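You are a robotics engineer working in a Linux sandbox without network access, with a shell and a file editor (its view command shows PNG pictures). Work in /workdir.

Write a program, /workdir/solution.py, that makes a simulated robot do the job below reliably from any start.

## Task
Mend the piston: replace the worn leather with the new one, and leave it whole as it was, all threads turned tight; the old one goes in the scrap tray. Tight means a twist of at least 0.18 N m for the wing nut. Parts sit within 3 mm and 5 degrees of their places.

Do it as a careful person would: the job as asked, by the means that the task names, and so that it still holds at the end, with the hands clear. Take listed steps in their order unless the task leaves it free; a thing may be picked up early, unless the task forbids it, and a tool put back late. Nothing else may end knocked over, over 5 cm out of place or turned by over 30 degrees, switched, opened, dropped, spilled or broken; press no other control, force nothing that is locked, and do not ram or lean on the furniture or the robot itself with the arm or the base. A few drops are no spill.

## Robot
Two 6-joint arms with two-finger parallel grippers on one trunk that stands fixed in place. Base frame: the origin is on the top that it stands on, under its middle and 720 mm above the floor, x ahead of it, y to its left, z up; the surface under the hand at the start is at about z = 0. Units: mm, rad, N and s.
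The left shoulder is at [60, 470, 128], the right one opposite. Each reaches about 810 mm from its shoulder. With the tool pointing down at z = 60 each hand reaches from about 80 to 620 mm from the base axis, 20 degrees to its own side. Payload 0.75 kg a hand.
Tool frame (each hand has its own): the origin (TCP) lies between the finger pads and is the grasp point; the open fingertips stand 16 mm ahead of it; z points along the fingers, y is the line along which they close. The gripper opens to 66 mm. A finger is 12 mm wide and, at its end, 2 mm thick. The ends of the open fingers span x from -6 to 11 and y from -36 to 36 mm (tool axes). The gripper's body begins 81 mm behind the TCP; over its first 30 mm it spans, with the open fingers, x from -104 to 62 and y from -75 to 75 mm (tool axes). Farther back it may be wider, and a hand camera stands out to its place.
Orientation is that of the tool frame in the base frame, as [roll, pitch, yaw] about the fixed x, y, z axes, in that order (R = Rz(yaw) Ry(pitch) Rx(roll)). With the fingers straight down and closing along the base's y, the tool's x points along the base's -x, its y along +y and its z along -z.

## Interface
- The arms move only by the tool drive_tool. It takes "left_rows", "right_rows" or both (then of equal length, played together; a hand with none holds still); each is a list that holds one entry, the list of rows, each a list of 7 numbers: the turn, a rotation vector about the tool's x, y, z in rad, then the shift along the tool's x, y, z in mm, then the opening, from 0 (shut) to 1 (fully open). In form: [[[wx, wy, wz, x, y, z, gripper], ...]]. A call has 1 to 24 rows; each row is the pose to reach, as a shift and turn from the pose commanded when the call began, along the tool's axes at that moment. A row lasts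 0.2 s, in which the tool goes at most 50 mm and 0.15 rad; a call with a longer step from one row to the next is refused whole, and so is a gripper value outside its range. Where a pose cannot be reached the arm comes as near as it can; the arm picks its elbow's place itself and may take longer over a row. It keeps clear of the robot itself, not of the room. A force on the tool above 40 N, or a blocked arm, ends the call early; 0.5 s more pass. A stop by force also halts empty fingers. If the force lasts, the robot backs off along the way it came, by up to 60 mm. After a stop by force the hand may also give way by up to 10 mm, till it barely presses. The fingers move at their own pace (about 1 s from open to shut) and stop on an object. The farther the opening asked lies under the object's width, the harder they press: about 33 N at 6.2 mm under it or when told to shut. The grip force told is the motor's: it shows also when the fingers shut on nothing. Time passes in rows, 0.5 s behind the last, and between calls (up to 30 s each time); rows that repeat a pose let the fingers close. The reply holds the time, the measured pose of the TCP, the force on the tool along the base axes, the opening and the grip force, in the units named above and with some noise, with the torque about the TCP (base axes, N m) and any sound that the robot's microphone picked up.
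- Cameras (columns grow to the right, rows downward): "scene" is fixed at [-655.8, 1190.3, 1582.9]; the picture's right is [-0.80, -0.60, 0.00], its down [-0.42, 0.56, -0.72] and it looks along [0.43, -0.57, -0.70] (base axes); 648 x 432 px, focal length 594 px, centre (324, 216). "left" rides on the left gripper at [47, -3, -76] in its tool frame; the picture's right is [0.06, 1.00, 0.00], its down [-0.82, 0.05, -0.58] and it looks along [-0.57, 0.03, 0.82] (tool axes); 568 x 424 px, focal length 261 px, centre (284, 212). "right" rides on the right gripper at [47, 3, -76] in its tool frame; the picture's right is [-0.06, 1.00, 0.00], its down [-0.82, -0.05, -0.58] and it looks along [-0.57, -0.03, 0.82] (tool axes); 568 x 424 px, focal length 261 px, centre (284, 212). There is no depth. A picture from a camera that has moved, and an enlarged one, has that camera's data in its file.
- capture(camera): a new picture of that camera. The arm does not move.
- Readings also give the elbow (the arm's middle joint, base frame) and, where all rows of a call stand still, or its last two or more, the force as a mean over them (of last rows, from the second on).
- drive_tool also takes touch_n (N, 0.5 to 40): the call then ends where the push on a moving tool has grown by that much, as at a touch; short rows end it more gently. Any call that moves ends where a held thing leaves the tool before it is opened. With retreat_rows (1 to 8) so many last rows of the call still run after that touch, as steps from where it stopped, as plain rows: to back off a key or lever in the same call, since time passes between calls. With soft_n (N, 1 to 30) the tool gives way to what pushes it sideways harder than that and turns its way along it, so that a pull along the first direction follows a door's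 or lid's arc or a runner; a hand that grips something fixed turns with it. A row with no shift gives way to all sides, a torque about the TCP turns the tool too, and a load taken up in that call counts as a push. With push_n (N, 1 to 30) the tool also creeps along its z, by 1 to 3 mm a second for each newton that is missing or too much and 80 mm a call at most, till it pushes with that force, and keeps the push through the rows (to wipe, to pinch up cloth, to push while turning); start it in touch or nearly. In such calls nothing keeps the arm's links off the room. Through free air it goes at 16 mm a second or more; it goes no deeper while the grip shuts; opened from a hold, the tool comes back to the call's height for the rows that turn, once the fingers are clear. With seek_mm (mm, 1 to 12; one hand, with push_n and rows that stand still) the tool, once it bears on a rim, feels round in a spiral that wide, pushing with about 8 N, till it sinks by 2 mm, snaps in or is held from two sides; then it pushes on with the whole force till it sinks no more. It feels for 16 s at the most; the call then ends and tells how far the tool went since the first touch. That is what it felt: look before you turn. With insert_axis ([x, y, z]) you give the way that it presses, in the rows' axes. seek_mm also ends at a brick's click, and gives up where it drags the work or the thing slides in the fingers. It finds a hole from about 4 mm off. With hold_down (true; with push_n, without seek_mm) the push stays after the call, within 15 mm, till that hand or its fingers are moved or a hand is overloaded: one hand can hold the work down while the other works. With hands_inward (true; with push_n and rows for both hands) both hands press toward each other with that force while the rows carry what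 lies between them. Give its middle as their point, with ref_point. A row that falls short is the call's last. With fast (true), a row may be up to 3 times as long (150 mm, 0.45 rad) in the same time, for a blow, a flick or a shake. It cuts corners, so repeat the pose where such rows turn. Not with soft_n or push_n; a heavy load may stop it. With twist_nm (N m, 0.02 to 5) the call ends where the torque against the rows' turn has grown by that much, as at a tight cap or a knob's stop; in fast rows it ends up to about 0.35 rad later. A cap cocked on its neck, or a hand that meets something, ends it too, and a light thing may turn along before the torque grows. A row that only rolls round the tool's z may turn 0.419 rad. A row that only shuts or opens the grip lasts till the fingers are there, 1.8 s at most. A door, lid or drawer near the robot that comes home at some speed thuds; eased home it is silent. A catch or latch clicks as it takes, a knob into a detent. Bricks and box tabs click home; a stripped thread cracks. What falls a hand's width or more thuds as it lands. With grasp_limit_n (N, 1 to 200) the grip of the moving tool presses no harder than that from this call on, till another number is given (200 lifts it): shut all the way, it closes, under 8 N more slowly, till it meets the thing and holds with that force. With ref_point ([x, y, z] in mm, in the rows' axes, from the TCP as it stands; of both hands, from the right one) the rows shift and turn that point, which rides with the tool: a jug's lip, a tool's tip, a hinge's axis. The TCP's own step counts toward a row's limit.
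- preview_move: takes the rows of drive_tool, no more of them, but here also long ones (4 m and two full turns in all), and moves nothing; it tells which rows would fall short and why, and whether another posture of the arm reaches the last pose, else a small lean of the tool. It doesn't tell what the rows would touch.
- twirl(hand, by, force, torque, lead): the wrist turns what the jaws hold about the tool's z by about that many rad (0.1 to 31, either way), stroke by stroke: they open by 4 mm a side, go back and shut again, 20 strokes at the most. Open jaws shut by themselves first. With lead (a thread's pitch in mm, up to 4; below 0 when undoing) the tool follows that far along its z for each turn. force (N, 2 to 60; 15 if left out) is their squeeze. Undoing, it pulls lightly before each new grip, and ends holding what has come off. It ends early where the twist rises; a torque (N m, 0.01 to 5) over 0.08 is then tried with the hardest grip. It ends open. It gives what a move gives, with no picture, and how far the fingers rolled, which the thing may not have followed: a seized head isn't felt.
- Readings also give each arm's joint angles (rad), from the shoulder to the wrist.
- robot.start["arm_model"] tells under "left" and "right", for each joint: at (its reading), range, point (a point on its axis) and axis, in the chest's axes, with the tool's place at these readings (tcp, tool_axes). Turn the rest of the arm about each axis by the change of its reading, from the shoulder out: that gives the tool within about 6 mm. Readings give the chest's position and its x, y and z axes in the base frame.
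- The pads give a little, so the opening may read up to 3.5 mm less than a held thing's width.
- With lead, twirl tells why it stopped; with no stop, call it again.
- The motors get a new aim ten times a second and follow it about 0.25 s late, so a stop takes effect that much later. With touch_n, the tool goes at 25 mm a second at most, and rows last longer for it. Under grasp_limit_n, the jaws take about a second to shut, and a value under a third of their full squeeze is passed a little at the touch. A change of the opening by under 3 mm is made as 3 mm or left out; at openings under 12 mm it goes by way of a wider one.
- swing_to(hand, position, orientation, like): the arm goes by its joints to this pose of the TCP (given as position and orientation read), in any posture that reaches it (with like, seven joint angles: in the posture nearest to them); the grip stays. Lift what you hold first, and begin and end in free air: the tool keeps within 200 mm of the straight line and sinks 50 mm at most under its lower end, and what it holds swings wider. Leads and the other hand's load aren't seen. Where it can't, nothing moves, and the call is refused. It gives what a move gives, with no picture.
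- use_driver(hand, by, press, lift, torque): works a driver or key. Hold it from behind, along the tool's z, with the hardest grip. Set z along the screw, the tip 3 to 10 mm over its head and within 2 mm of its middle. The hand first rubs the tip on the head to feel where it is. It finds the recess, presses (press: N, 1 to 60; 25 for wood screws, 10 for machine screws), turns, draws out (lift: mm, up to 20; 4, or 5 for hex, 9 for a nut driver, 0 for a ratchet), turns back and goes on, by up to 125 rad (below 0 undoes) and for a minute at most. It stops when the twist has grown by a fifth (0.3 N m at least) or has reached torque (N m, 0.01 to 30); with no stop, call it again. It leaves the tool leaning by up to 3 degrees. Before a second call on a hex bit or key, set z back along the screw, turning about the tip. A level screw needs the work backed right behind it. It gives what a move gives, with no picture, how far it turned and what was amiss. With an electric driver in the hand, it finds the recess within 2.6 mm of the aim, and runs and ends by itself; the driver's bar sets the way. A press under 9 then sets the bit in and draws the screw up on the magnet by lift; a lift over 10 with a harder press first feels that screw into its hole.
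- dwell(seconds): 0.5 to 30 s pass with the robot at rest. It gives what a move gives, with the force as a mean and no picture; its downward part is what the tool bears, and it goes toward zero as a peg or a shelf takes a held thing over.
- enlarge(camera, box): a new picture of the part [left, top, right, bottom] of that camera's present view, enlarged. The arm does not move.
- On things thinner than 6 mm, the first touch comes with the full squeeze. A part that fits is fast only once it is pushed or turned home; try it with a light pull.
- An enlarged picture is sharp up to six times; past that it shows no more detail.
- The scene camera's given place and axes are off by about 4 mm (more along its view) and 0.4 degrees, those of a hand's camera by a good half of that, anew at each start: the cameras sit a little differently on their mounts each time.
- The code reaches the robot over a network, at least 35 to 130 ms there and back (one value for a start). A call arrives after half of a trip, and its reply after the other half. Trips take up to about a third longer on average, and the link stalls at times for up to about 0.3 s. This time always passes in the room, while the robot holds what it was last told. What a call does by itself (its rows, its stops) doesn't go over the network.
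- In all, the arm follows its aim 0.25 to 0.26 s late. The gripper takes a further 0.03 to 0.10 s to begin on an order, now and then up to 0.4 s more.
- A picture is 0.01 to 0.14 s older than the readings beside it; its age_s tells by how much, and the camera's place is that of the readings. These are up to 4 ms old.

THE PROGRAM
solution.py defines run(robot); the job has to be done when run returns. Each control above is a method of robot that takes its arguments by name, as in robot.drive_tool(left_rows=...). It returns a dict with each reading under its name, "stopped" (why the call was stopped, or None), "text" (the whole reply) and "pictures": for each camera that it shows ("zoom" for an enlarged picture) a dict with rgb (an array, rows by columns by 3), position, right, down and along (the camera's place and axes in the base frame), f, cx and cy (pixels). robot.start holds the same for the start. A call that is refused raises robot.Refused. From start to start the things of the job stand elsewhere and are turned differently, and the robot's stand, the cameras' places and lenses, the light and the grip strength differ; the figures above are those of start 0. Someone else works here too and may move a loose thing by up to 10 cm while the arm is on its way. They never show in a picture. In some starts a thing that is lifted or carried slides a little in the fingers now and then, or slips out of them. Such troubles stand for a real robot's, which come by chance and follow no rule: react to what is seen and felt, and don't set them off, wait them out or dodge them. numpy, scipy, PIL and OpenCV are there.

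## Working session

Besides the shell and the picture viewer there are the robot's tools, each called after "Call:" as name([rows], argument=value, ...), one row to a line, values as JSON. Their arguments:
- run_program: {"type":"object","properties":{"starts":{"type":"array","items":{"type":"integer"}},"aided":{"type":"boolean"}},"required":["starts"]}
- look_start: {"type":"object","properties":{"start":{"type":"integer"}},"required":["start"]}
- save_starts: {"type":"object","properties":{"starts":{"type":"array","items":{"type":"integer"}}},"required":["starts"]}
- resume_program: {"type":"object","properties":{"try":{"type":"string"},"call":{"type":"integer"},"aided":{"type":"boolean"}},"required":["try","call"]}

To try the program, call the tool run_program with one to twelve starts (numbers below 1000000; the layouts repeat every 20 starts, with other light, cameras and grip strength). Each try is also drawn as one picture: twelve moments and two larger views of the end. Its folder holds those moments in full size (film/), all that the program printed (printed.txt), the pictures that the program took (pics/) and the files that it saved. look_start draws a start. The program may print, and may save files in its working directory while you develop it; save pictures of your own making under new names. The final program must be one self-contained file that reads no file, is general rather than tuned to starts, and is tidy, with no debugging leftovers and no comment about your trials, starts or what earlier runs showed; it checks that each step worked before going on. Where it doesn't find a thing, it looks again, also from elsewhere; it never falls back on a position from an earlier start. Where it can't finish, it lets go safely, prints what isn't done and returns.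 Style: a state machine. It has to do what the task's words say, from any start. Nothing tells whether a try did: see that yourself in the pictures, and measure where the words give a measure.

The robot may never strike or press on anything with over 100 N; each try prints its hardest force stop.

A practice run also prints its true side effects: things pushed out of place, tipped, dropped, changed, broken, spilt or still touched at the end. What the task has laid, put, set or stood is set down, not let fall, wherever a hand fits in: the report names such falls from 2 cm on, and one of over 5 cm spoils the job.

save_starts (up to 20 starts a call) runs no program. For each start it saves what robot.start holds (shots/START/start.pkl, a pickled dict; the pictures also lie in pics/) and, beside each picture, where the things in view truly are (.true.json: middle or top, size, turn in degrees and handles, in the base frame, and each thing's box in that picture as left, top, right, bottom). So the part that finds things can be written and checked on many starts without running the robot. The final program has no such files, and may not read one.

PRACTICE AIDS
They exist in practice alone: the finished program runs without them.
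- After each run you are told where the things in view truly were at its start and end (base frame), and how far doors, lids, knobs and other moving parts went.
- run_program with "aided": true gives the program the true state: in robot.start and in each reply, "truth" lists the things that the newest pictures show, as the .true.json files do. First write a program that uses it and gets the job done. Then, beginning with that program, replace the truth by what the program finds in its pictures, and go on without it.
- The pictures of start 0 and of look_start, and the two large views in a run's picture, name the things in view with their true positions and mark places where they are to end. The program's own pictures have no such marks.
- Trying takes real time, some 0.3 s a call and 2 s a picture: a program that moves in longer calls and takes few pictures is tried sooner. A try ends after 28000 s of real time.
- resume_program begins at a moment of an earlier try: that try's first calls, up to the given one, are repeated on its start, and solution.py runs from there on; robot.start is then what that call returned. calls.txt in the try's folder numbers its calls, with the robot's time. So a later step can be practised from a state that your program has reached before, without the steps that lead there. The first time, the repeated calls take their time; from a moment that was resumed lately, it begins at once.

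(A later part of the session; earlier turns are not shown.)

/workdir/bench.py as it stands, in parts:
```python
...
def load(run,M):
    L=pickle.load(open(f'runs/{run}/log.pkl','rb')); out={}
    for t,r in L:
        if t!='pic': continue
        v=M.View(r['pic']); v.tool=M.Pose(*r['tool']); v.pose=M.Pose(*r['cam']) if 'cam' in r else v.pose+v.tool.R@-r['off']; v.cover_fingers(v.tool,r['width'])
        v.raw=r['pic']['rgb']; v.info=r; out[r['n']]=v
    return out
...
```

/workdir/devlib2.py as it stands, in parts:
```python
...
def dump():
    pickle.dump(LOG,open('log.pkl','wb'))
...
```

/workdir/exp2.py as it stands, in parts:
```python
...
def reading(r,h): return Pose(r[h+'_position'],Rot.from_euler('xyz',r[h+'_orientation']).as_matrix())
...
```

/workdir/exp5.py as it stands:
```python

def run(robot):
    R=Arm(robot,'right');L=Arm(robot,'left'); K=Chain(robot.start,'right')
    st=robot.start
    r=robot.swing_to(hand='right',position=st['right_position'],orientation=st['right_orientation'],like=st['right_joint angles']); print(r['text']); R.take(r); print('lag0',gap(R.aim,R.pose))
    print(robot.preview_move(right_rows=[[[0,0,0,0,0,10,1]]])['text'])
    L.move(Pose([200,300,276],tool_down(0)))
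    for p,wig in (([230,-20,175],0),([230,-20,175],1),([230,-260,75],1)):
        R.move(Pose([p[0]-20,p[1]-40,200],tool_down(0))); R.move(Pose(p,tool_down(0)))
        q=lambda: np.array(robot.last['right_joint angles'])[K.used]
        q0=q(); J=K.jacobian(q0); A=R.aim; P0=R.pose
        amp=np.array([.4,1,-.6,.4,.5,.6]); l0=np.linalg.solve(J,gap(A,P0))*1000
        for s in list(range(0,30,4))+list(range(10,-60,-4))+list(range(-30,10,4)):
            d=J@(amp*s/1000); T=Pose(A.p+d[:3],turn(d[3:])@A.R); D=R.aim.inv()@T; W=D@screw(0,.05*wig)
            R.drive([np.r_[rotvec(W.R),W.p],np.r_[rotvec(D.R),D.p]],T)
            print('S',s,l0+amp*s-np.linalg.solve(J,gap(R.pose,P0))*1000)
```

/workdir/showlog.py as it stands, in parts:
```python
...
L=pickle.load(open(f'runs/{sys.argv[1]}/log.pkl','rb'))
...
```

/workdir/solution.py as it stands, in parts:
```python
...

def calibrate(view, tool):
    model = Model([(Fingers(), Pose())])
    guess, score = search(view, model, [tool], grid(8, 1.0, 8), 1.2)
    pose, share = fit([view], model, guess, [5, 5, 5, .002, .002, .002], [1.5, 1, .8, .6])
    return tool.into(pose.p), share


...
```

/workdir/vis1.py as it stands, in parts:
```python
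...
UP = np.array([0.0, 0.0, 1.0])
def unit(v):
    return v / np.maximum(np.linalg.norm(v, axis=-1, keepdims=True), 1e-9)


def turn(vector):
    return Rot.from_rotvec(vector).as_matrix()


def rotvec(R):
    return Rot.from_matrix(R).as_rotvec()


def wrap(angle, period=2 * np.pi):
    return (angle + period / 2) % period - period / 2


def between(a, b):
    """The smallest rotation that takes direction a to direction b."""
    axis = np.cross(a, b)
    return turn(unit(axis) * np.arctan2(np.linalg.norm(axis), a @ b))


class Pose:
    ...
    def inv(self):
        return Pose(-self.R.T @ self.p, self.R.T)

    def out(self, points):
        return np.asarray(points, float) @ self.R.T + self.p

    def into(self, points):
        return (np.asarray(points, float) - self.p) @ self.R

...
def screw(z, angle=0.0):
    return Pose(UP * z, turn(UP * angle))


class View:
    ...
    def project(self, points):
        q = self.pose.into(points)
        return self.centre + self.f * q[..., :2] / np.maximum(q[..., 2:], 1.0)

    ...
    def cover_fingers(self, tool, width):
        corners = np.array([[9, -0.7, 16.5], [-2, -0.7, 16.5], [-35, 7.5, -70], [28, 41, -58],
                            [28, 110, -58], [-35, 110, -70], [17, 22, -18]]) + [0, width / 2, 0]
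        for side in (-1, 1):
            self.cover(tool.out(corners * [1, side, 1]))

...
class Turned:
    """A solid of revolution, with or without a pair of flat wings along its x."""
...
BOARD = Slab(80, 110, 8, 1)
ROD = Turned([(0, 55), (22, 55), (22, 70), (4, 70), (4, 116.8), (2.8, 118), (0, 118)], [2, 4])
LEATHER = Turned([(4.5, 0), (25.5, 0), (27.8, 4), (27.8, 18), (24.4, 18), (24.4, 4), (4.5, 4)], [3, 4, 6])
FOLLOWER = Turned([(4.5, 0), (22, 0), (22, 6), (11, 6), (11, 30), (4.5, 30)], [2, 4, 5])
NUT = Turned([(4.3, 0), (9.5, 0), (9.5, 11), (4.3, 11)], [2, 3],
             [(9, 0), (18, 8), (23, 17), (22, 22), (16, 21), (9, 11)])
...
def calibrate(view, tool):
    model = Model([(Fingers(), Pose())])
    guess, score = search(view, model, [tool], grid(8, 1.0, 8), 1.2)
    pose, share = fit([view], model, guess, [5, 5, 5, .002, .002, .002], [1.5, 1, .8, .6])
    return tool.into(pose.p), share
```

View /workdir/tmp/a.png

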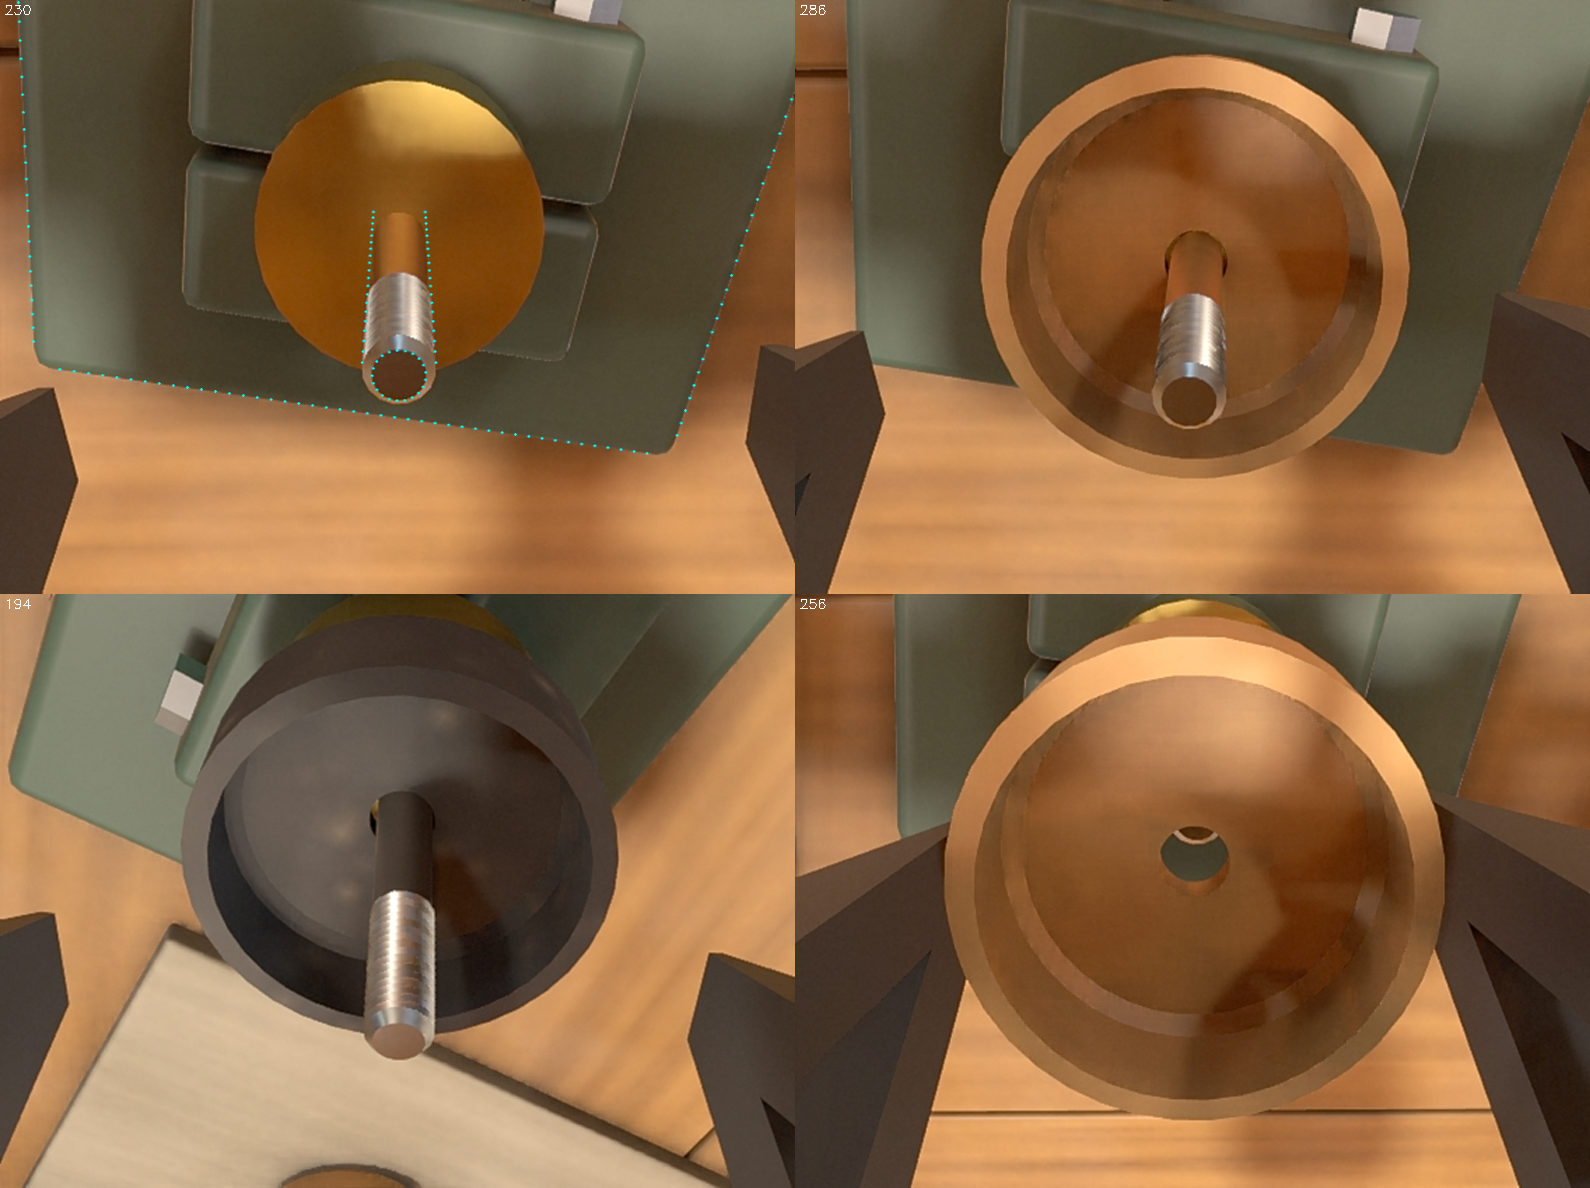

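```bash
cd /workdir && mkdir -p old src && mv t[0-9].py t1[0-2].py exp.py exp2.py exp3.py exp5.py devlib*.py vis0.py geo.py mont.py showlog.py old/ 2>/dev/null
python - <<'E'
s=open('vis1.py').read()
s=s.replace("ROD = Turned([(0, 55), (22, 55), (22, 70), (4, 70), (4, 116.8), (2.8, 118), (0, 118)], [2, 4])","ROD = Turned([(0, 64), (20.9, 64), (20.9, 70), (3.9, 70), (3.9, 116.3), (2.85, 118), (0, 118)], [2, 5])")
s=s.replace("LEATHER = Turned([(4.5, 0), (25.5, 0), (27.8, 4), (27.8, 18), (24.4, 18), (24.4, 4), (4.5, 4)], [3, 4, 6])","LEATHER = Turned([(4.5, 0), (25.5, 0), (27.8, 4), (27.8, 18), (24.45, 18), (24.45, 4), (4.5, 4)], [3, 4, 6])")
s=s.replace("FOLLOWER = Turned([(4.5, 0), (22, 0), (22, 6), (11, 6), (11, 30), (4.5, 30)], [2, 4, 5])","FOLLOWER = Turned([(4.5, 0), (21.95, 0), (21.95, 6), (10.9, 6), (10.9, 30), (4.5, 30)], [2, 3, 4, 5])")
s=s.replace("NUT = Turned([(4.3, 0), (9.5, 0), (9.5, 11), (4.3, 11)], [2, 3],","NUT = Turned([(4.25, 0), (9.4, 0), (9.4, 11), (4.25, 11)], [1, 2, 3],")
open('src/a_vision.py','w').write(s)
E
cat > src/b_arm.py <<'E'


def gap(a, b):
    """The shift and the turn that take pose b to pose a."""
    return np.r_[a.p - b.p, rotvec(a.R @ b.R.T)]


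def displaced(pose, by):
    return Pose(pose.p + by[:3], turn(by[3:]) @ pose.R)


def tool_down(yaw, tilt=0.0):
    """Fingers down, the camera toward -x at yaw 0; a tilt swings the fingertips away from the camera's side."""
    return turn(UP * yaw) @ turn([0, -tilt, 0]) @ np.diag([-1.0, 1.0, -1.0])


class Chain:
    """The arm's kinematics."""

    def __init__(self, start, hand):
        model, chest = start["arm_model"][hand], Pose(start["chest position"], np.array(start["chest axes"]).T)
        self.used = np.flatnonzero(np.any(model["axis"], axis=1))
        self.zero = np.array(model["at"])[self.used]
        self.axes = unit(np.array(model["axis"])[self.used] @ chest.R.T)
        self.points = chest.out(model["point"])[self.used]
        self.tcp = chest.out(model["tcp"])

    def jacobian(self, angles):
        link, axes, points = Pose(), [], []
        for axis, point, angle in zip(self.axes, self.points, angles - self.zero):
            axes.append(link.R @ axis)
            points.append(link.out(point))
            R = turn(axis * angle)
            link = link @ Pose(point - R @ point, R)
        return np.c_[np.cross(axes, link.out(self.tcp) - points), axes].T


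class Arm:
    """One arm with its hand and camera. Its poses are the readings, levelled by what the camera has seen."""

    def __init__(self, robot, hand):
        self.robot, self.hand, self.chain = robot, hand, Chain(robot.start, hand)
        self.shoulder, self.side = self.chain.points[1], 1 if hand == "left" else -1
        self.lean, self.opening, self.emptied = np.zeros(3), 1.0, False
        self.take(robot.start)
        self.aim = self.reading
        self.mount = self.reading.inv() @ View(robot.start["pictures"][hand]).pose
        self.mount_error = np.zeros(3)

    def take(self, reply):
        def read(name):
            return reply[f"{self.hand}_{name}"]
        self.reading = Pose(read("position"), Rot.from_euler("xyz", read("orientation")).as_matrix())
        self.joints = np.array(read("joint angles"))
        self.force = np.array(reply.get(f"{self.hand}_mean force", read("wrist_force")))
        self.moment, self.width = np.array(read("moment")), read("gripper_width")

    def bearing(self, point):
        return np.arctan2(point[1] - self.shoulder[1], point[0] - self.shoulder[0])

    def level(self, point):
        return turn(turn(UP * self.bearing(point)) @ self.lean)

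    def relevel(self, seen_up):
        """Corrects the orientation readings so that what was seen as upright becomes so."""
        fix = between(seen_up, UP)
        self.lean = self.lean + turn(-UP * self.bearing(self.reading.p)) @ rotvec(fix)
        return Pose(self.reading.p - fix @ self.reading.p, fix)

    @property
    def pose(self):
        return Pose(self.reading.p, self.level(self.reading.p) @ self.reading.R)

    def twist(self, pose):
        """The wrist's roll at this pose: 0 with the camera on the shoulder's side, positive clockwise."""
        return wrap(self.bearing(pose.p) - np.arctan2(-pose.R[0, 1], pose.R[1, 1]))

    def swing(self, target):
        self.take(self.robot.swing_to(hand=self.hand, position=target.p.tolist(), like=self.joints.tolist(),
                                      orientation=Rot.from_matrix(target.R).as_euler("xyz").tolist()))
        self.aim = target

    def drive(self, way, **options):
        """Commands these poses, one a row; false if the call ended early."""
        for first in range(0, len(way), 24):
            part = way[first:first + 24]
            steps = [self.aim.inv() @ pose for pose in part]
            rows = [[*rotvec(step.R).tolist(), *step.p.tolist(), self.opening] for step in steps]
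            reply = self.robot.drive_tool(**{self.hand + "_rows": [rows]}, **options)
            self.take(reply)
            if reply["stopped"] or "out of reach" in reply["text"]:
                self.aim = self.reading
                return False
            self.aim = part[-1]
        return True

    def lead(self, goal):
        """How far the command has to run ahead of the tool for the joints to overcome their friction."""
        angles = self.joints[self.chain.used]
        J = self.chain.jacobian(angles)
        need, lead = (np.linalg.solve(J, gap(pose, self.reading)) * 1000 for pose in (goal, self.aim))
        reach = np.hypot(*(goal.p - self.shoulder)[:2])
        low, high = np.array([-1.5, -0.080 * reach, -11, -1, -2, -7]), np.array([1.5, -5, -1, 1, 2, -1])
        lead = np.select([need > 0.7, need < -0.7], [np.maximum(lead, high), np.minimum(lead, low)],
                         np.clip(lead, 0.75 * low + 0.25 * high, 0.25 * low + 0.75 * high))
        return J @ np.clip(lead, low - LEAD_SLACK, high + LEAD_SLACK) / 1000

    def move(self, target, step=30.0):
        """Goes straight toward the target, turning the wrist the way that it has room for."""
        start, goal = self.reading, Pose(target.p, self.level(target.p).T @ target.R)
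        swing = wrap(self.bearing(goal.p) - self.bearing(start.p))
        yaw = swing - self.twist(goal) + self.twist(start)
        tip = rotvec(turn(-UP * yaw) @ goal.R @ start.R.T)
        lead, shift = self.lead(Pose(goal.p, turn(UP * swing) @ turn(tip) @ start.R)), goal.p - start.p
        count = int(max(np.linalg.norm(shift) / step, np.hypot(yaw, np.linalg.norm(tip)) / 0.12)) + 1
        way = [displaced(Pose(start.p + s * shift, turn(UP * s * yaw) @ turn(s * tip) @ start.R), lead)
               for s in np.arange(count + 1) / count]
        return self.drive(way + way[-1:])

    def settle(self, target, slack=0.6, height_slack=1.0, tries=6):
        for _ in range(tries + 1):
            miss = gap(target, self.pose)
            if np.hypot(*miss[:2]) < slack and abs(miss[2]) < height_slack and np.linalg.norm(miss[3:]) < 0.02:
                return True
            self.move(target, step=12)
        return False

    def roll(self, angle, step=0.4, **options):
        count = int(abs(angle) / step) + 1
        return self.drive([self.aim @ screw(0, angle * (i + 1) / count) for i in range(count)], **options)

    def jaws(self, width, **options):
        self.opening = min(width / 66, 1.0)
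        self.drive([self.aim], **options)

    def frame(self, picture):
        view = View(picture)
        read = view.pose @ self.mount.inv()
        view.tool = Pose(read.p, self.level(read.p) @ read.R)
        view.pose = view.tool @ (self.mount + -self.mount_error)
        view.cover_fingers(view.tool, self.width)
        return view

    def look(self):
        return self.frame(self.robot.capture(camera=self.hand)["pictures"][self.hand])

    def zoom(self, view, point, radius):
        half = np.array([4 / 3, 1]) * np.clip(radius * view.f / view.pose.into(point)[2], 36, 200)
        middle = np.clip(view.project(point), half, view.size - half)
        box = [int(x) for x in np.r_[middle - half, middle + half]]
        return self.frame(self.robot.enlarge(camera=self.hand, box=box)["pictures"]["zoom"])
E
cat > dev.py <<'E'


import pickle, sys, time
np.set_printoptions(precision=2,suppress=True,linewidth=250)
LOG=[]; TRUTH={}
import builtins
OUT=open('dev.txt','w')
def print(*a): builtins.print(*a,file=OUT,flush=True)
def who():
    f=sys._getframe(2); names=[]
    while f and len(names)<4:
        if f.f_code.co_name not in ('drive','<lambda>','wrapped'): names.append(f.f_code.co_name)
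        if f.f_code.co_name=='run': break
        f=f.f_back
    return '<'.join(names[:3])
class Spy:
    def __init__(s,r): s.r=r; s.start=r.start; s.n=0; s.Refused=r.Refused; LOG.append(('start',r.start))
    def __getattr__(s,k):
        def call(**kw):
            r=getattr(s.r,k)(**kw); s.n+=1; s.last=r
            for t in r.get('truth',[]): TRUTH[t['name']]=t
            return r
        return call
def tr(*names):
    return ' '.join('%s %s y%s t%s'%(t['name'][:4],t['centre'],t['yaw'],t['tilt']) for t in TRUTH.values() if 'centre' in t and any(n in t['name'] for n in names))
_drive,_frame=Arm.drive,Arm.frame
def drive(s,way,**o):
    ok=_drive(s,way,**o); r=s.robot.last; h=s.hand
    LOG.append(('move',dict(r,pictures={},cmd=(s.aim.p,s.aim.R),hand=h,n=s.robot.n)))
    lag=np.linalg.solve(s.chain.jacobian(s.joints[s.chain.used]),gap(s.aim,s.reading))*1000
    print('  #%d'%s.robot.n,who(),h[0],'t',r['clock'],'p',s.pose.p,'lead',lag.round().astype(int),'F',s.force.round(1),'Mz',s.moment[2],'q7 %.2f'%r[h+'_joint angles'][6],'w',s.width,r[h+'_finger_force'],*[l for l in r['text'].split('\n') if not l.startswith(('left_','right_','chest','clock','right joints allow','left joints allow'))])
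    return ok
def frame(s,pic):
    v=_frame(s,pic)
    small=dict(pic,rgb=cv2.imencode('.jpg',pic['rgb'],[1,97,cv2.IMWRITE_JPEG_SAMPLING_FACTOR,cv2.IMWRITE_JPEG_SAMPLING_FACTOR_444])[1])
    LOG.append(('pic',dict(pic=small,n=s.robot.n,who=who(),cam=(v.pose.p,v.pose.R),tool=(v.tool.p,v.tool.R),width=s.width,hand=s.hand,truth=dict(TRUTH))))
    return v
Arm.drive,Arm.frame=drive,frame
_run=run
def run(robot):
    t=time.time(),time.process_time()
    try: _run(Spy(robot))
    finally:
        pickle.dump(LOG,open('log.pkl','wb'))
        print('real %.0f cpu %.0f'%(time.time()-t[0],time.process_time()-t[1]))
E
sed -i "s/        v=M.View(r\['pic'\]);/        if r['pic']['rgb'].ndim<3: r['pic']['rgb']=cv2.imdecode(r['pic']['rgb'],1)\n        v=M.View(r['pic']);/" bench.py
cat > exp6.py <<'E'

LEAD_SLACK=8
def run(robot):
    T={t['name']:t for t in robot.start['truth']}
    R=Arm(robot,'right');L=Arm(robot,'left')
    for A in (L,R):
        A.swing(Pose([130,A.side*130,290],tool_down(0)))
        A.mount_error,q=calibrate(A.look(),A.pose); print(A.mount_error,q)
    for A in (L,R): A.look()
    t=np.array(T['scrap tray']['centre'],float); t[2]=0
    R.move(Pose([170,-290,270],tool_down(0)))
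    L.move(Pose(t+[-20,50,170],tool_down(L.bearing(t),.3))); L.look()
    L.move(Pose(t+[0,0,110],tool_down(L.bearing(t),.3))); L.jaws(54); L.look()
    b=np.array(T['spares board']['centre'],float); b[2]=0
    R.move(Pose(b+[-10,-10,180],tool_down(0))); R.look()
    rng=np.random.default_rng(0)
    for i in range(3):
        G=Pose(b+[-10,-10,170]+rng.normal(size=3)*8,tool_down(0)); n=robot.n
        ok=R.settle(G,.5,1); print('settle',ok,robot.n-n,G.p)
    L.move(Pose([170,300,270],tool_down(0)))
    c=np.array(T['clamped piston rod']['centre'],float); c[2]=0
    R.move(Pose(c+[-15,0,185],tool_down(0)))
    for i in range(3):
        G=Pose(c+[-10,0,170]+rng.normal(size=3)*5,tool_down(0)); n=robot.n
        ok=R.settle(G,.5,1); print('settle',ok,robot.n-n,G.p)
    R.look()
E
cat src/a_vision.py src/b_arm.py exp6.py dev.py > solution.py; python -c "import solution"; rm dev.txt
```

```text
(no output)
```

Call:
run_program(starts=[0,3,15], aided=true)

```text
start 0: the program ran to its end; ended at 46 s after 40 calls; force stops 0; side effects: none; picture: runs/012_start0/film.png
truly, at the start (base frame, mm): clamped piston rod middle [274.0, -16.0, 59.0], turned -143.0 degrees; new leather middle [290.0, -202.0, 17.0], turned 136.0 degrees; brass follower middle [274.0, -16.0, 89.0], turned -143.0 degrees; wing nut middle [274.0, -16.0, 115.0], turned -143.0 degrees; worn leather middle [274.0, -16.0, 79.0], turned -143.0 degrees; plunger scrap top [262.0, 168.0, 4.0], turned -96.0 degrees; scrap tray middle [262.0, 168.0, 14.0], turned -96.0 degrees; spares board middle [255.0, -243.0, 15.0], turned -70.0 degrees; piston leaflet middle [533.0, 4.0, 133.0], turned -96.0 degrees
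truly, at the end (base frame, mm): clamped piston rod middle [274.0, -16.0, 59.0], turned -143.0 degrees; new leather middle [290.0, -202.0, 17.0], turned 136.0 degrees; brass follower middle [274.0, -16.0, 89.0], turned -143.0 degrees; wing nut middle [274.0, -16.0, 115.0], turned -143.0 degrees; worn leather middle [274.0, -16.0, 79.0], turned -143.0 degrees; plunger scrap top [262.0, 168.0, 4.0], turned -96.0 degrees; scrap tray middle [262.0, 168.0, 14.0], turned -96.0 degrees; spares board middle [255.0, -243.0, 15.0], turned -70.0 degrees; piston leaflet middle [533.0, 4.0, 133.0], turned -96.0 degrees; mailer right outer wall middle [245.0, 82.0, -212.0], turned to 0.0 degrees (shut 90.0, open 0.0); dark plinth middle [187.0, -160.0, -177.0], turned -90.0 degrees
truly, parts that move: mailer left inner wall turns from 90 (shut) to 0 (open) degrees: 0 at the start, 0 to 0 on the way, 0 at the end; mailer right outer wall turns from 90 (shut) to 0 (open) degrees: 0 at the start, 0 to 0 on the way, 0 at the end

start 3: the program ran to its end; ended at 37 s after 33 calls; force stops 0; side effects: none; picture: runs/012_start3/film.png
truly, at the start (base frame, mm): clamped piston rod middle [188.0, -29.0, 59.0], turned -61.0 degrees; new leather middle [298.0, -184.0, 17.0], turned 82.0 degrees; brass follower middle [188.0, -29.0, 89.0], turned -61.0 degrees; wing nut middle [188.0, -29.0, 115.0], turned -61.0 degrees; worn leather middle [188.0, -29.0, 79.0], turned -61.0 degrees; plunger scrap top [245.0, 169.0, 4.0], turned -75.0 degrees; spares board middle [301.0, -228.0, 15.0], turned -84.0 degrees; scrap tray middle [245.0, 169.0, 14.0], turned -75.0 degrees; piston leaflet middle [557.0, -22.0, 133.0], turned -93.0 degrees
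truly, at the end (base frame, mm): clamped piston rod middle [188.0, -29.0, 59.0], turned -61.0 degrees; new leather middle [298.0, -184.0, 17.0], turned 82.0 degrees; brass follower middle [188.0, -29.0, 89.0], turned -61.0 degrees; wing nut middle [188.0, -29.0, 115.0], turned -61.0 degrees; worn leather middle [188.0, -29.0, 79.0], turned -61.0 degrees; plunger scrap top [245.0, 169.0, 4.0], turned -75.0 degrees; scrap tray middle [245.0, 169.0, 14.0], turned -75.0 degrees; spares board middle [301.0, -228.0, 15.0], turned -84.0 degrees; piston leaflet middle [557.0, -22.0, 133.0], turned -93.0 degrees

start 15: the program ran to its end; ended at 43 s after 38 calls; force stops 0; side effects: none; picture: runs/012_start15/film.png
truly, at the start (base frame, mm): clamped piston rod middle [191.0, -27.0, 59.0], turned -92.0 degrees; new leather middle [124.0, -180.0, 17.0], turned 168.0 degrees; brass follower middle [191.0, -27.0, 89.0], turned -92.0 degrees; wing nut middle [191.0, -27.0, 115.0], turned -92.0 degrees; worn leather middle [191.0, -27.0, 79.0], turned -92.0 degrees; plunger scrap top [125.0, 140.0, 4.0], turned -96.0 degrees; piston leaflet middle [371.0, -47.0, 133.0], turned -91.0 degrees; scrap tray middle [125.0, 140.0, 14.0], turned -96.0 degrees; spares board middle [105.0, -208.0, 15.0], turned -88.0 degrees
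truly, at the end (base frame, mm): clamped piston rod middle [191.0, -27.0, 59.0], turned -92.0 degrees; new leather middle [124.0, -180.0, 17.0], turned 168.0 degrees; brass follower middle [191.0, -27.0, 89.0], turned -92.0 degrees; wing nut middle [191.0, -27.0, 115.0], turned -92.0 degrees; worn leather middle [191.0, -27.0, 79.0], turned -92.0 degrees; plunger scrap top [125.0, 140.0, 4.0], turned -96.0 degrees; piston leaflet middle [371.0, -47.0, 133.0], turned -91.0 degrees; scrap tray middle [125.0, 140.0, 14.0], turned -96.0 degrees; spares board middle [105.0, -208.0, 15.0], turned -88.0 degrees; white collecting cup middle [415.0, 445.0, 25.0], turned -90.0 degrees
```

```bash
cd /workdir && cut -c1-150 runs/012_start0/dev.txt; grep -h "settle \|real" runs/012_start{3,15}/dev.txt | grep -v "#"
```

```text
[ 8.06  6.11 -6.13] 0.37688556
[ 4.03  4.53 -4.23] 0.2661906
  #7 move<run r t 5.3 p [ 170.9 -290.2  273.5] lead [ -9 -19   3   2   3  -8] F [1.3 4.2 3.5] Mz -0.04 q7 1.02 w 66.0 0.1
  #8 move<run l t 8.0 p [242.5 223.2 172.6] lead [  1 -24   3   4  -9  -4] F [ 3.3 -3.5  1.9] Mz 0.01 q7 -0.06 w 66.0 0.1
  #10 move<run l t 9.7 p [259.1 171.9 105.9] lead [  1  -2 -12  -3  -9  -2] F [-1.5  4.3 -1.2] Mz -0.01 q7 0.00 w 66.0 0.0
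  #11 jaws<run l t 10.7 p [259.9 170.1 106.5] lead [  0  -2 -12  -2   1  -3] F [-1.4  2.6  0.4] Mz 0.01 q7 0.00 w 54.1 0.1
  #13 move<run r t 12.7 p [ 246.8 -253.6  180.4] lead [ 0 -2  2 -2  2 -4] F [1.  0.3 3.1] Mz 0.03 q7 0.86 w 66.0 0.0
  #15 move<settle<run r t 13.9 p [ 245.8 -254.6  175.3] lead [ 3  3 -2 -3  1  0] F [0.8 0.3 2.7] Mz -0.01 q7 0.86 w 66.0 0.1
  #16 move<settle<run r t 15.1 p [ 246.  -254.1  173.1] lead [  4  -1 -14  -5   5   1] F [-2.6 -3.3 -1.5] Mz 0.0 q7 0.86 w 66.0 0.0
  #17 move<settle<run r t 16.3 p [ 246.1 -254.2  173.6] lead [  2 -27 -15  -1   6  -4] F [ 0.5 -0.9 -3.4] Mz 0.0 q7 0.86 w 66.0 0.0
  #18 move<settle<run r t 17.4 p [ 246.2 -254.1  175.6] lead [ -4 -26 -15   5   1  -5] F [-0.4  0.3 -2.8] Mz -0.03 q7 0.86 w 66.0 0.0
settle True 4 [ 246.01 -254.06  175.12]
  #19 move<settle<run r t 18.6 p [ 245.8 -256.8  173.6] lead [ -8 -25   1   9  -2  -6] F [2.2 2.9 1.2] Mz -0.02 q7 0.85 w 66.0 0.2
settle True 1 [ 245.84 -257.29  172.89]
  #20 move<settle<run r t 20.0 p [ 255.2 -246.9  164.9] lead [ -3  -4 -10   6  -8   0] F [-3.1 -4.2 -1.2] Mz 0.04 q7 0.85 w 66.0 0.2
  #21 move<settle<run r t 21.1 p [ 257.  -245.2  165. ] lead [ 5 -2 -8 -1 -3  5] F [-2.1 -2.4 -0.3] Mz 0.01 q7 0.85 w 66.0 0.1
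  #22 move<settle<run r t 22.3 p [ 255.8 -244.6  165.1] lead [ 4 -1 -6  0  5  3] F [-1.2 -0.4  0.2] Mz 0.04 q7 0.85 w 66.0 0.1
  #23 move<settle<run r t 23.5 p [ 256.1 -246.   164.3] lead [ 1 -2  0  0  3  2] F [-0.7 -0.6  0.5] Mz 0.0 q7 0.85 w 66.0 0.0
  #24 move<settle<run r t 24.7 p [ 256.3 -245.9  164. ] lead [  4 -25   0   1  -1   4] F [2.7 3.8 0.3] Mz 0.0 q7 0.85 w 66.0 0.1
  #25 move<settle<run r t 25.8 p [ 255.4 -245.3  164.5] lead [  5 -24  -4   0   3   7] F [ 2.2  2.5 -0.1] Mz 0.0 q7 0.84 w 66.0 0.0
settle True 6 [ 255.43 -245.42  164.37]
  #26 move<run l t 28.6 p [172.6 294.9 271.6] lead [ -2 -18 -14   1   7   4] F [ 0.5 -0.9 -3.5] Mz -0.01 q7 0.99 w 54.1 0.1
  #27 move<run r t 31.2 p [260.  -16.6 182.4] lead [  4  -2 -22  -3   6   2] F [-2.6 -8.3 -4.6] Mz 0.03 q7 1.16 w 66.0 0.1
  #28 move<settle<run r t 32.5 p [257.8 -17.5 170. ] lead [  3 -52  20   1 -15  -2] F [4.6 8.4 3.1] Mz -0.04 q7 1.16 w 66.0 0.0
  #29 move<settle<run r t 33.7 p [257.7 -17.5 171.2] lead [ -3 -50  15   1 -11  -2] F [4.6 9.3 2.8] Mz 0.0 q7 1.16 w 66.0 0.2
  #30 move<settle<run r t 34.9 p [257.4 -18.7 171.1] lead [ -4 -42   1   2  -2  -2] F [3.8 9.4 2.2] Mz 0.0 q7 1.16 w 66.0 0.1
settle True 3 [257.67 -19.12 170.21]
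  #31 move<settle<run r t 36.1 p [253.8 -16.4 164.3] lead [  4 -10  11   1  -6   1] F [1.  1.1 3.2] Mz 0.01 q7 1.16 w 66.0 0.1
  #32 move<settle<run r t 37.2 p [251.2 -15.7 161.9] lead [  0 -44   9   1  -5  -2] F [4.  7.4 1.5] Mz 0.02 q7 1.17 w 66.0 0.0
  #33 move<settle<run r t 38.4 p [251.  -16.5 162.1] lead [ -5 -46   4   1   5  -2] F [2.7 6.9 1. ] Mz -0.01 q7 1.17 w 66.0 0.1
  #34 move<settle<run r t 39.6 p [252.5 -17.5 165.4] lead [ -5 -45  -7   1  -1  -1] F [-1.5 -1.9 -2.9] Mz -0.02 q7 1.17 w 66.0 0.1
  #35 move<settle<run r t 40.8 p [252.9 -16.7 164. ] lead [ -1 -31   1   2  -1  -1] F [ 1.9  2.9 -0.2] Mz -0.02 q7 1.17 w 66.0 0.0
  #36 move<settle<run r t 42.0 p [252.9 -16.8 163.9] lead [  0 -31   1   3   4  -1] F [2.6 7.2 2.1] Mz -0.01 q7 1.17 w 66.0 0.1
  #37 move<settle<run r t 43.1 p [252.8 -17.  163.9] lead [  1 -31  -3   2   5   0] F [1.2 2.4 0.9] Mz 0.01 q7 1.17 w 66.0 0.1
settle False 7 [252.37 -17.09 163.77]
  #38 move<settle<run r t 44.3 p [259.5 -19.8 166.5] lead [ -2  -3 -21  -1   8  -1] F [-3.6 -7.6 -2.2] Mz 0.01 q7 1.15 w 66.0 0.0
  #39 move<settle<run r t 45.5 p [260.1 -18.8 168.4] lead [  0  -4 -17  -3   5   0] F [-4.1 -7.9 -3.5] Mz 0.01 q7 1.15 w 66.0 0.1
settle True 2 [260.34 -18.72 168.42]
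real 36 cpu 0
settle True 6 [ 292.01 -239.06  175.12]
settle True 3 [ 291.84 -242.29  172.89]
settle True 1 [ 301.43 -230.42  164.37]
settle True 3 [171.67 -32.12 170.21]
settle True 2 [166.37 -30.09 163.77]
settle True 1 [174.34 -31.72 168.42]
real 30 cpu 0
settle True 5 [  96.01 -219.06  175.12]
settle True 2 [  95.84 -222.29  172.89]
settle True 3 [ 105.43 -210.42  164.37]
settle True 6 [174.67 -30.12 170.21]
settle True 1 [169.37 -28.09 163.77]
settle True 4 [177.34 -29.72 168.42]
real 34 cpu 0
```

```bash
cd /workdir && cat > t18.py <<'E'
import pickle,sys,numpy as np
exec(open('src/a_vision.py').read()+open('src/b_arm.py').read())
np.set_printoptions(precision=1,suppress=True,linewidth=220)
for run in sys.argv[1:]:
    L=pickle.load(open(f'runs/{run}/log.pkl','rb')); st=L[0][1]; K=Chain(st,'right'); prev=None; print(run)
    for t,r in L:
        if t!='move' or r['hand']!='right': continue
        q=np.array(r['right_joint angles'])[K.used]; P=Pose(r['right_position'],Rot.from_euler('xyz',r['right_orientation']).as_matrix())
        J=K.jacobian(q); lead=np.linalg.solve(J,gap(Pose(*r['cmd']),P))*1000
        F=np.r_[np.array(r.get('right_mean force',r['right_wrist_force']))/1000,r['right_moment']]
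        if prev is not None: print(r['n'],'dq',((q-prev)*1000).round().astype(int),'lead',lead.round().astype(int),'tau',(J.T@F).round(2)*10)
        prev=q
E
python t18.py 012_start0 012_start3
```

```text
012_start0
13 dq [-159  252  101   -1 -351 -161] lead [ 0 -2  2 -2  2 -4] tau [ -1.3  -7.3 -10.3  -1.3  -0.7  -0.3]
15 dq [  0   1  16   0 -14  -5] lead [ 3  3 -2 -3  1  0] tau [-1.3 -6.1 -8.6 -0.7 -0.3  0.1]
16 dq [0 7 0 0 0 0] lead [  4  -1 -14  -5   5   1] tau [-0.5  1.  14.  -0.4  7.  -0. ]
17 dq [ 5  0 -2 -5  5  5] lead [  2 -27 -15  -1   6  -4] tau [-2.8  7.9  9.2 -1.5 -1.   0. ]
18 dq [ 0 -5 -2  0  0 -5] lead [ -4 -26 -15   5   1  -5] tau [1.1 8.1 8.4 1.3 0.2 0.3]
19 dq [-7 -7 14  1 -8 -7] lead [ -8 -25   1   9  -2  -6] tau [  0.5   0.1 -11.2   0.1  -5.5   0.2]
20 dq [ -5  56 -26   5 -23  -2] lead [ -3  -4 -10   6  -8   0] tau [-0.9  3.2 19.1 -1.6 12.  -0.4]
21 dq [  2   0   0  -3 -12   0] lead [ 5 -2 -8 -1 -3  5] tau [ 0.1  1.4 11.1  0.2  8.1 -0.1]
22 dq [3 2 0 0 3 0] lead [ 4 -1 -6  0  5  3] tau [ 2.3 -2.8  0.6  1.2  0.4 -0.4]
23 dq [-3  1  0  0  4  0] lead [ 1 -2  0  0  3  2] tau [ 0.4 -2.9 -0.  -0.   0.8  0. ]
24 dq [ 0  0  2  2 -4 -2] lead [  4 -25   0   1  -1   4] tau [  1.4   1.4 -12.8   0.6  -8.6   0. ]
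25 dq [ 1 -1  0  0  0 -3] lead [  5 -24  -4   0   3   7] tau [-0.1  0.5 -9.7 -0.6 -7.6 -0. ]
27 dq [ 304  682 -986   -4  309  316] lead [  4  -2 -22  -3   6   2] tau [-4.5 16.7 27.8 -2.2 15.8 -0.3]
28 dq [  2 -10  57   4 -47  -4] lead [  3 -52  20   1 -15  -2] tau [ -4.7  -9.8 -26.2  -2.2 -17.5   0.4]
29 dq [  0  -9  12   0 -10   0] lead [ -3 -50  15   1 -11  -2] tau [ -2.5  -7.9 -27.1  -0.9 -19.3  -0. ]
30 dq [  0  -7  13   0 -11   0] lead [ -4 -42   1   2  -2  -2] tau [  1.3  -4.7 -24.7   0.3 -18.4  -0. ]
31 dq [  9   7   8  -2 -10   9] lead [  4 -10  11   1  -6   1] tau [ -2.3 -13.8 -11.   -0.9  -1.4  -0.1]
32 dq [ 5  0  7  0 -6  5] lead [  0 -44   9   1  -5  -2] tau [ -3.8  -2.9 -19.9  -1.1 -15.1  -0.2]
33 dq [ 0 -2  4  0  0  0] lead [ -5 -46   4   1   5  -2] tau [  0.8  -2.9 -18.6   0.5 -15.3   0.1]
34 dq [ -5   0 -11   0  13  -3] lead [ -5 -45  -7   1  -1  -1] tau [ 2.9 11.7 11.7  1.2  3.   0.2]
35 dq [  0  -2   7   0 -11   0] lead [ -1 -31   1   2  -1  -1] tau [-3.2  2.2 -6.3 -1.3 -6.9  0.2]
36 dq [0 0 0 0 0 0] lead [  0 -31   1   3   4  -1] tau [  2.   -7.  -21.2   0.3 -14.8   0.1]
37 dq [0 0 0 0 0 0] lead [  1 -31  -3   2   5   0] tau [-0.7 -4.3 -9.  -0.6 -6.2 -0.1]
38 dq [-16   6 -15   2  18 -16] lead [ -2  -3 -21  -1   8  -1] tau [ 1.1  6.1 21.7  0.1 15.2 -0.1]
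39 dq [  0   3 -13   0   7   0] lead [  0  -4 -17  -3   5   0] tau [ 2.8 12.2 26.4  0.9 16.3 -0.1]
012_start3
13 dq [-225  387  -22  -11 -346 -242] lead [  2   0 -12  -3  -6   3] tau [ 3.7  5.3 17.   2.9  9.4  0.2]
15 dq [  0  10  -2  -6 -19   8] lead [  0  -2 -14   1  -3  -1] tau [-2.7  5.7 14.  -1.2  7.3  0.1]
16 dq [ 0  0 -5  0  7 -3] lead [ -1 -29  -9   6  -4  -8] tau [ 1.3 10.2 11.7  0.5  0.6 -0.2]
17 dq [-2 -1  0  8 -3 -2] lead [ -1 -29   3   3  -5  -4] tau [ -1.8  -2.6 -21.2  -1.3 -11.2   0. ]
18 dq [ 0  0  3  0 -4  0] lead [  0 -21   3  -5   0   1] tau [ -0.   -2.5 -11.4  -0.1  -6.1  -0.2]
19 dq [ 0  0  2 -7  2  0] lead [  1 -22  -4  -2   3   2] tau [  0.9  -0.3 -11.7   0.3  -8.    0.1]
20 dq [ 3  0  0  0  0 -2] lead [  0 -26  -5   4   4  -3] tau [-1.6  1.7 -3.  -1.2 -4.2  0. ]
21 dq [-10  -2   5   7  -2 -12] lead [ -1 -32   7  -1  -8   1] tau [ -1.1  -3.5 -18.5  -1.   -9.3   0.1]
22 dq [ 3 -7 12 -5 -9 12] lead [ -1 -31   2   0  -4  -3] tau [ -0.7  -2.8 -16.9  -0.4  -9.   -0.1]
23 dq [ 0  0  0  0 -1 -5] lead [ -3  -3 -15   2   6  -3] tau [-1.7  3.8 15.8 -0.7  8.3  0.2]
24 dq [  4  56 -38   0 -14   0] lead [  0  -3 -13   3  -5   4] tau [-1.3  2.9 16.8 -0.7 10.7  0. ]
26 dq [ 537  386 -580   -5  197  546] lead [  0  -8 -12   2   0   3] tau [ 0.5  9.8 22.7  0.6 12.6 -0.1]
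27 dq [  2 -14  65   3 -53  -3] lead [  1 -41   4   5  -4  -2] tau [ -1.6  -4.7 -22.5  -1.4 -14.4   0.1]
28 dq [ 0 -4  3  5 -1 -4] lead [  1 -42   2   2  -3   0] tau [  5.1  -1.6 -20.    1.9 -14.    0.1]
29 dq [0 0 0 0 0 6] lead [  1 -29 -12  -5   3   3] tau [ 0.6  3.9 -5.   0.4 -5.8  0.1]
30 dq [ 11   4  14  -5 -21  12] lead [ 3 -5  3 -3 -3  4] tau [-0.2 -9.8 -9.9  0.2 -1.7  0.1]
31 dq [ 1  0  4  2 -2 -4] lead [  3 -12   2   1  -1  -1] tau [-1.8 -3.4 -8.1 -1.3 -3.8 -0.1]
32 dq [-17   0 -18   0  19 -15] lead [ -3 -12 -10   1   0   2] tau [-1.5  6.7 16.2 -0.3  8.5  0.4]
```

```bash
cd /workdir && python - <<'E'
s=open('src/b_arm.py').read()
s=s.replace("return self.drive(way + way[-1:])","return self.drive(way + [way[-1] @ screw(0, 0.05), way[-1]])")
s=s.replace("np.array([-1.5, -0.080 * reach, -11, -1, -2, -7]), np.array([1.5, -5, -1, 1, 2, -1])","np.array([-1.5, -0.082 * reach, -12, -1.5, -3, -5]), np.array([1.5, -4, 0, 1.5, 2, -3])")
s=s.replace("""    def frame(self, picture):""","""    def calibrate(self):
        \"\"\"Measures how the camera sits on its mount by the open fingers in its picture.\"\"\"
        view = View(self.robot.capture(camera=self.hand)["pictures"][self.hand])
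        self.mount_error, share = find_fingers(view, view.pose @ self.mount.inv())
        return share > 0.85

    def frame(self, picture):""")
open('src/b_arm.py','w').write(s)
s=open('src/a_vision.py').read()
s=s.replace("def calibrate(view, tool)","def find_fingers(view, tool)")
open('src/a_vision.py','w').write(s)
s=open('exp6.py').read()
s=s.replace("A.mount_error,q=calibrate(A.look(),A.pose); print(A.mount_error,q)","print(A.calibrate(),A.mount_error)")
s=s.replace("range(3)","range(2)")
open('exp6.py','w').write(s)
E
cat src/a_vision.py src/b_arm.py exp6.py dev.py > solution.py; python -c "import solution"; rm dev.txt
```

```text
(no output)
```

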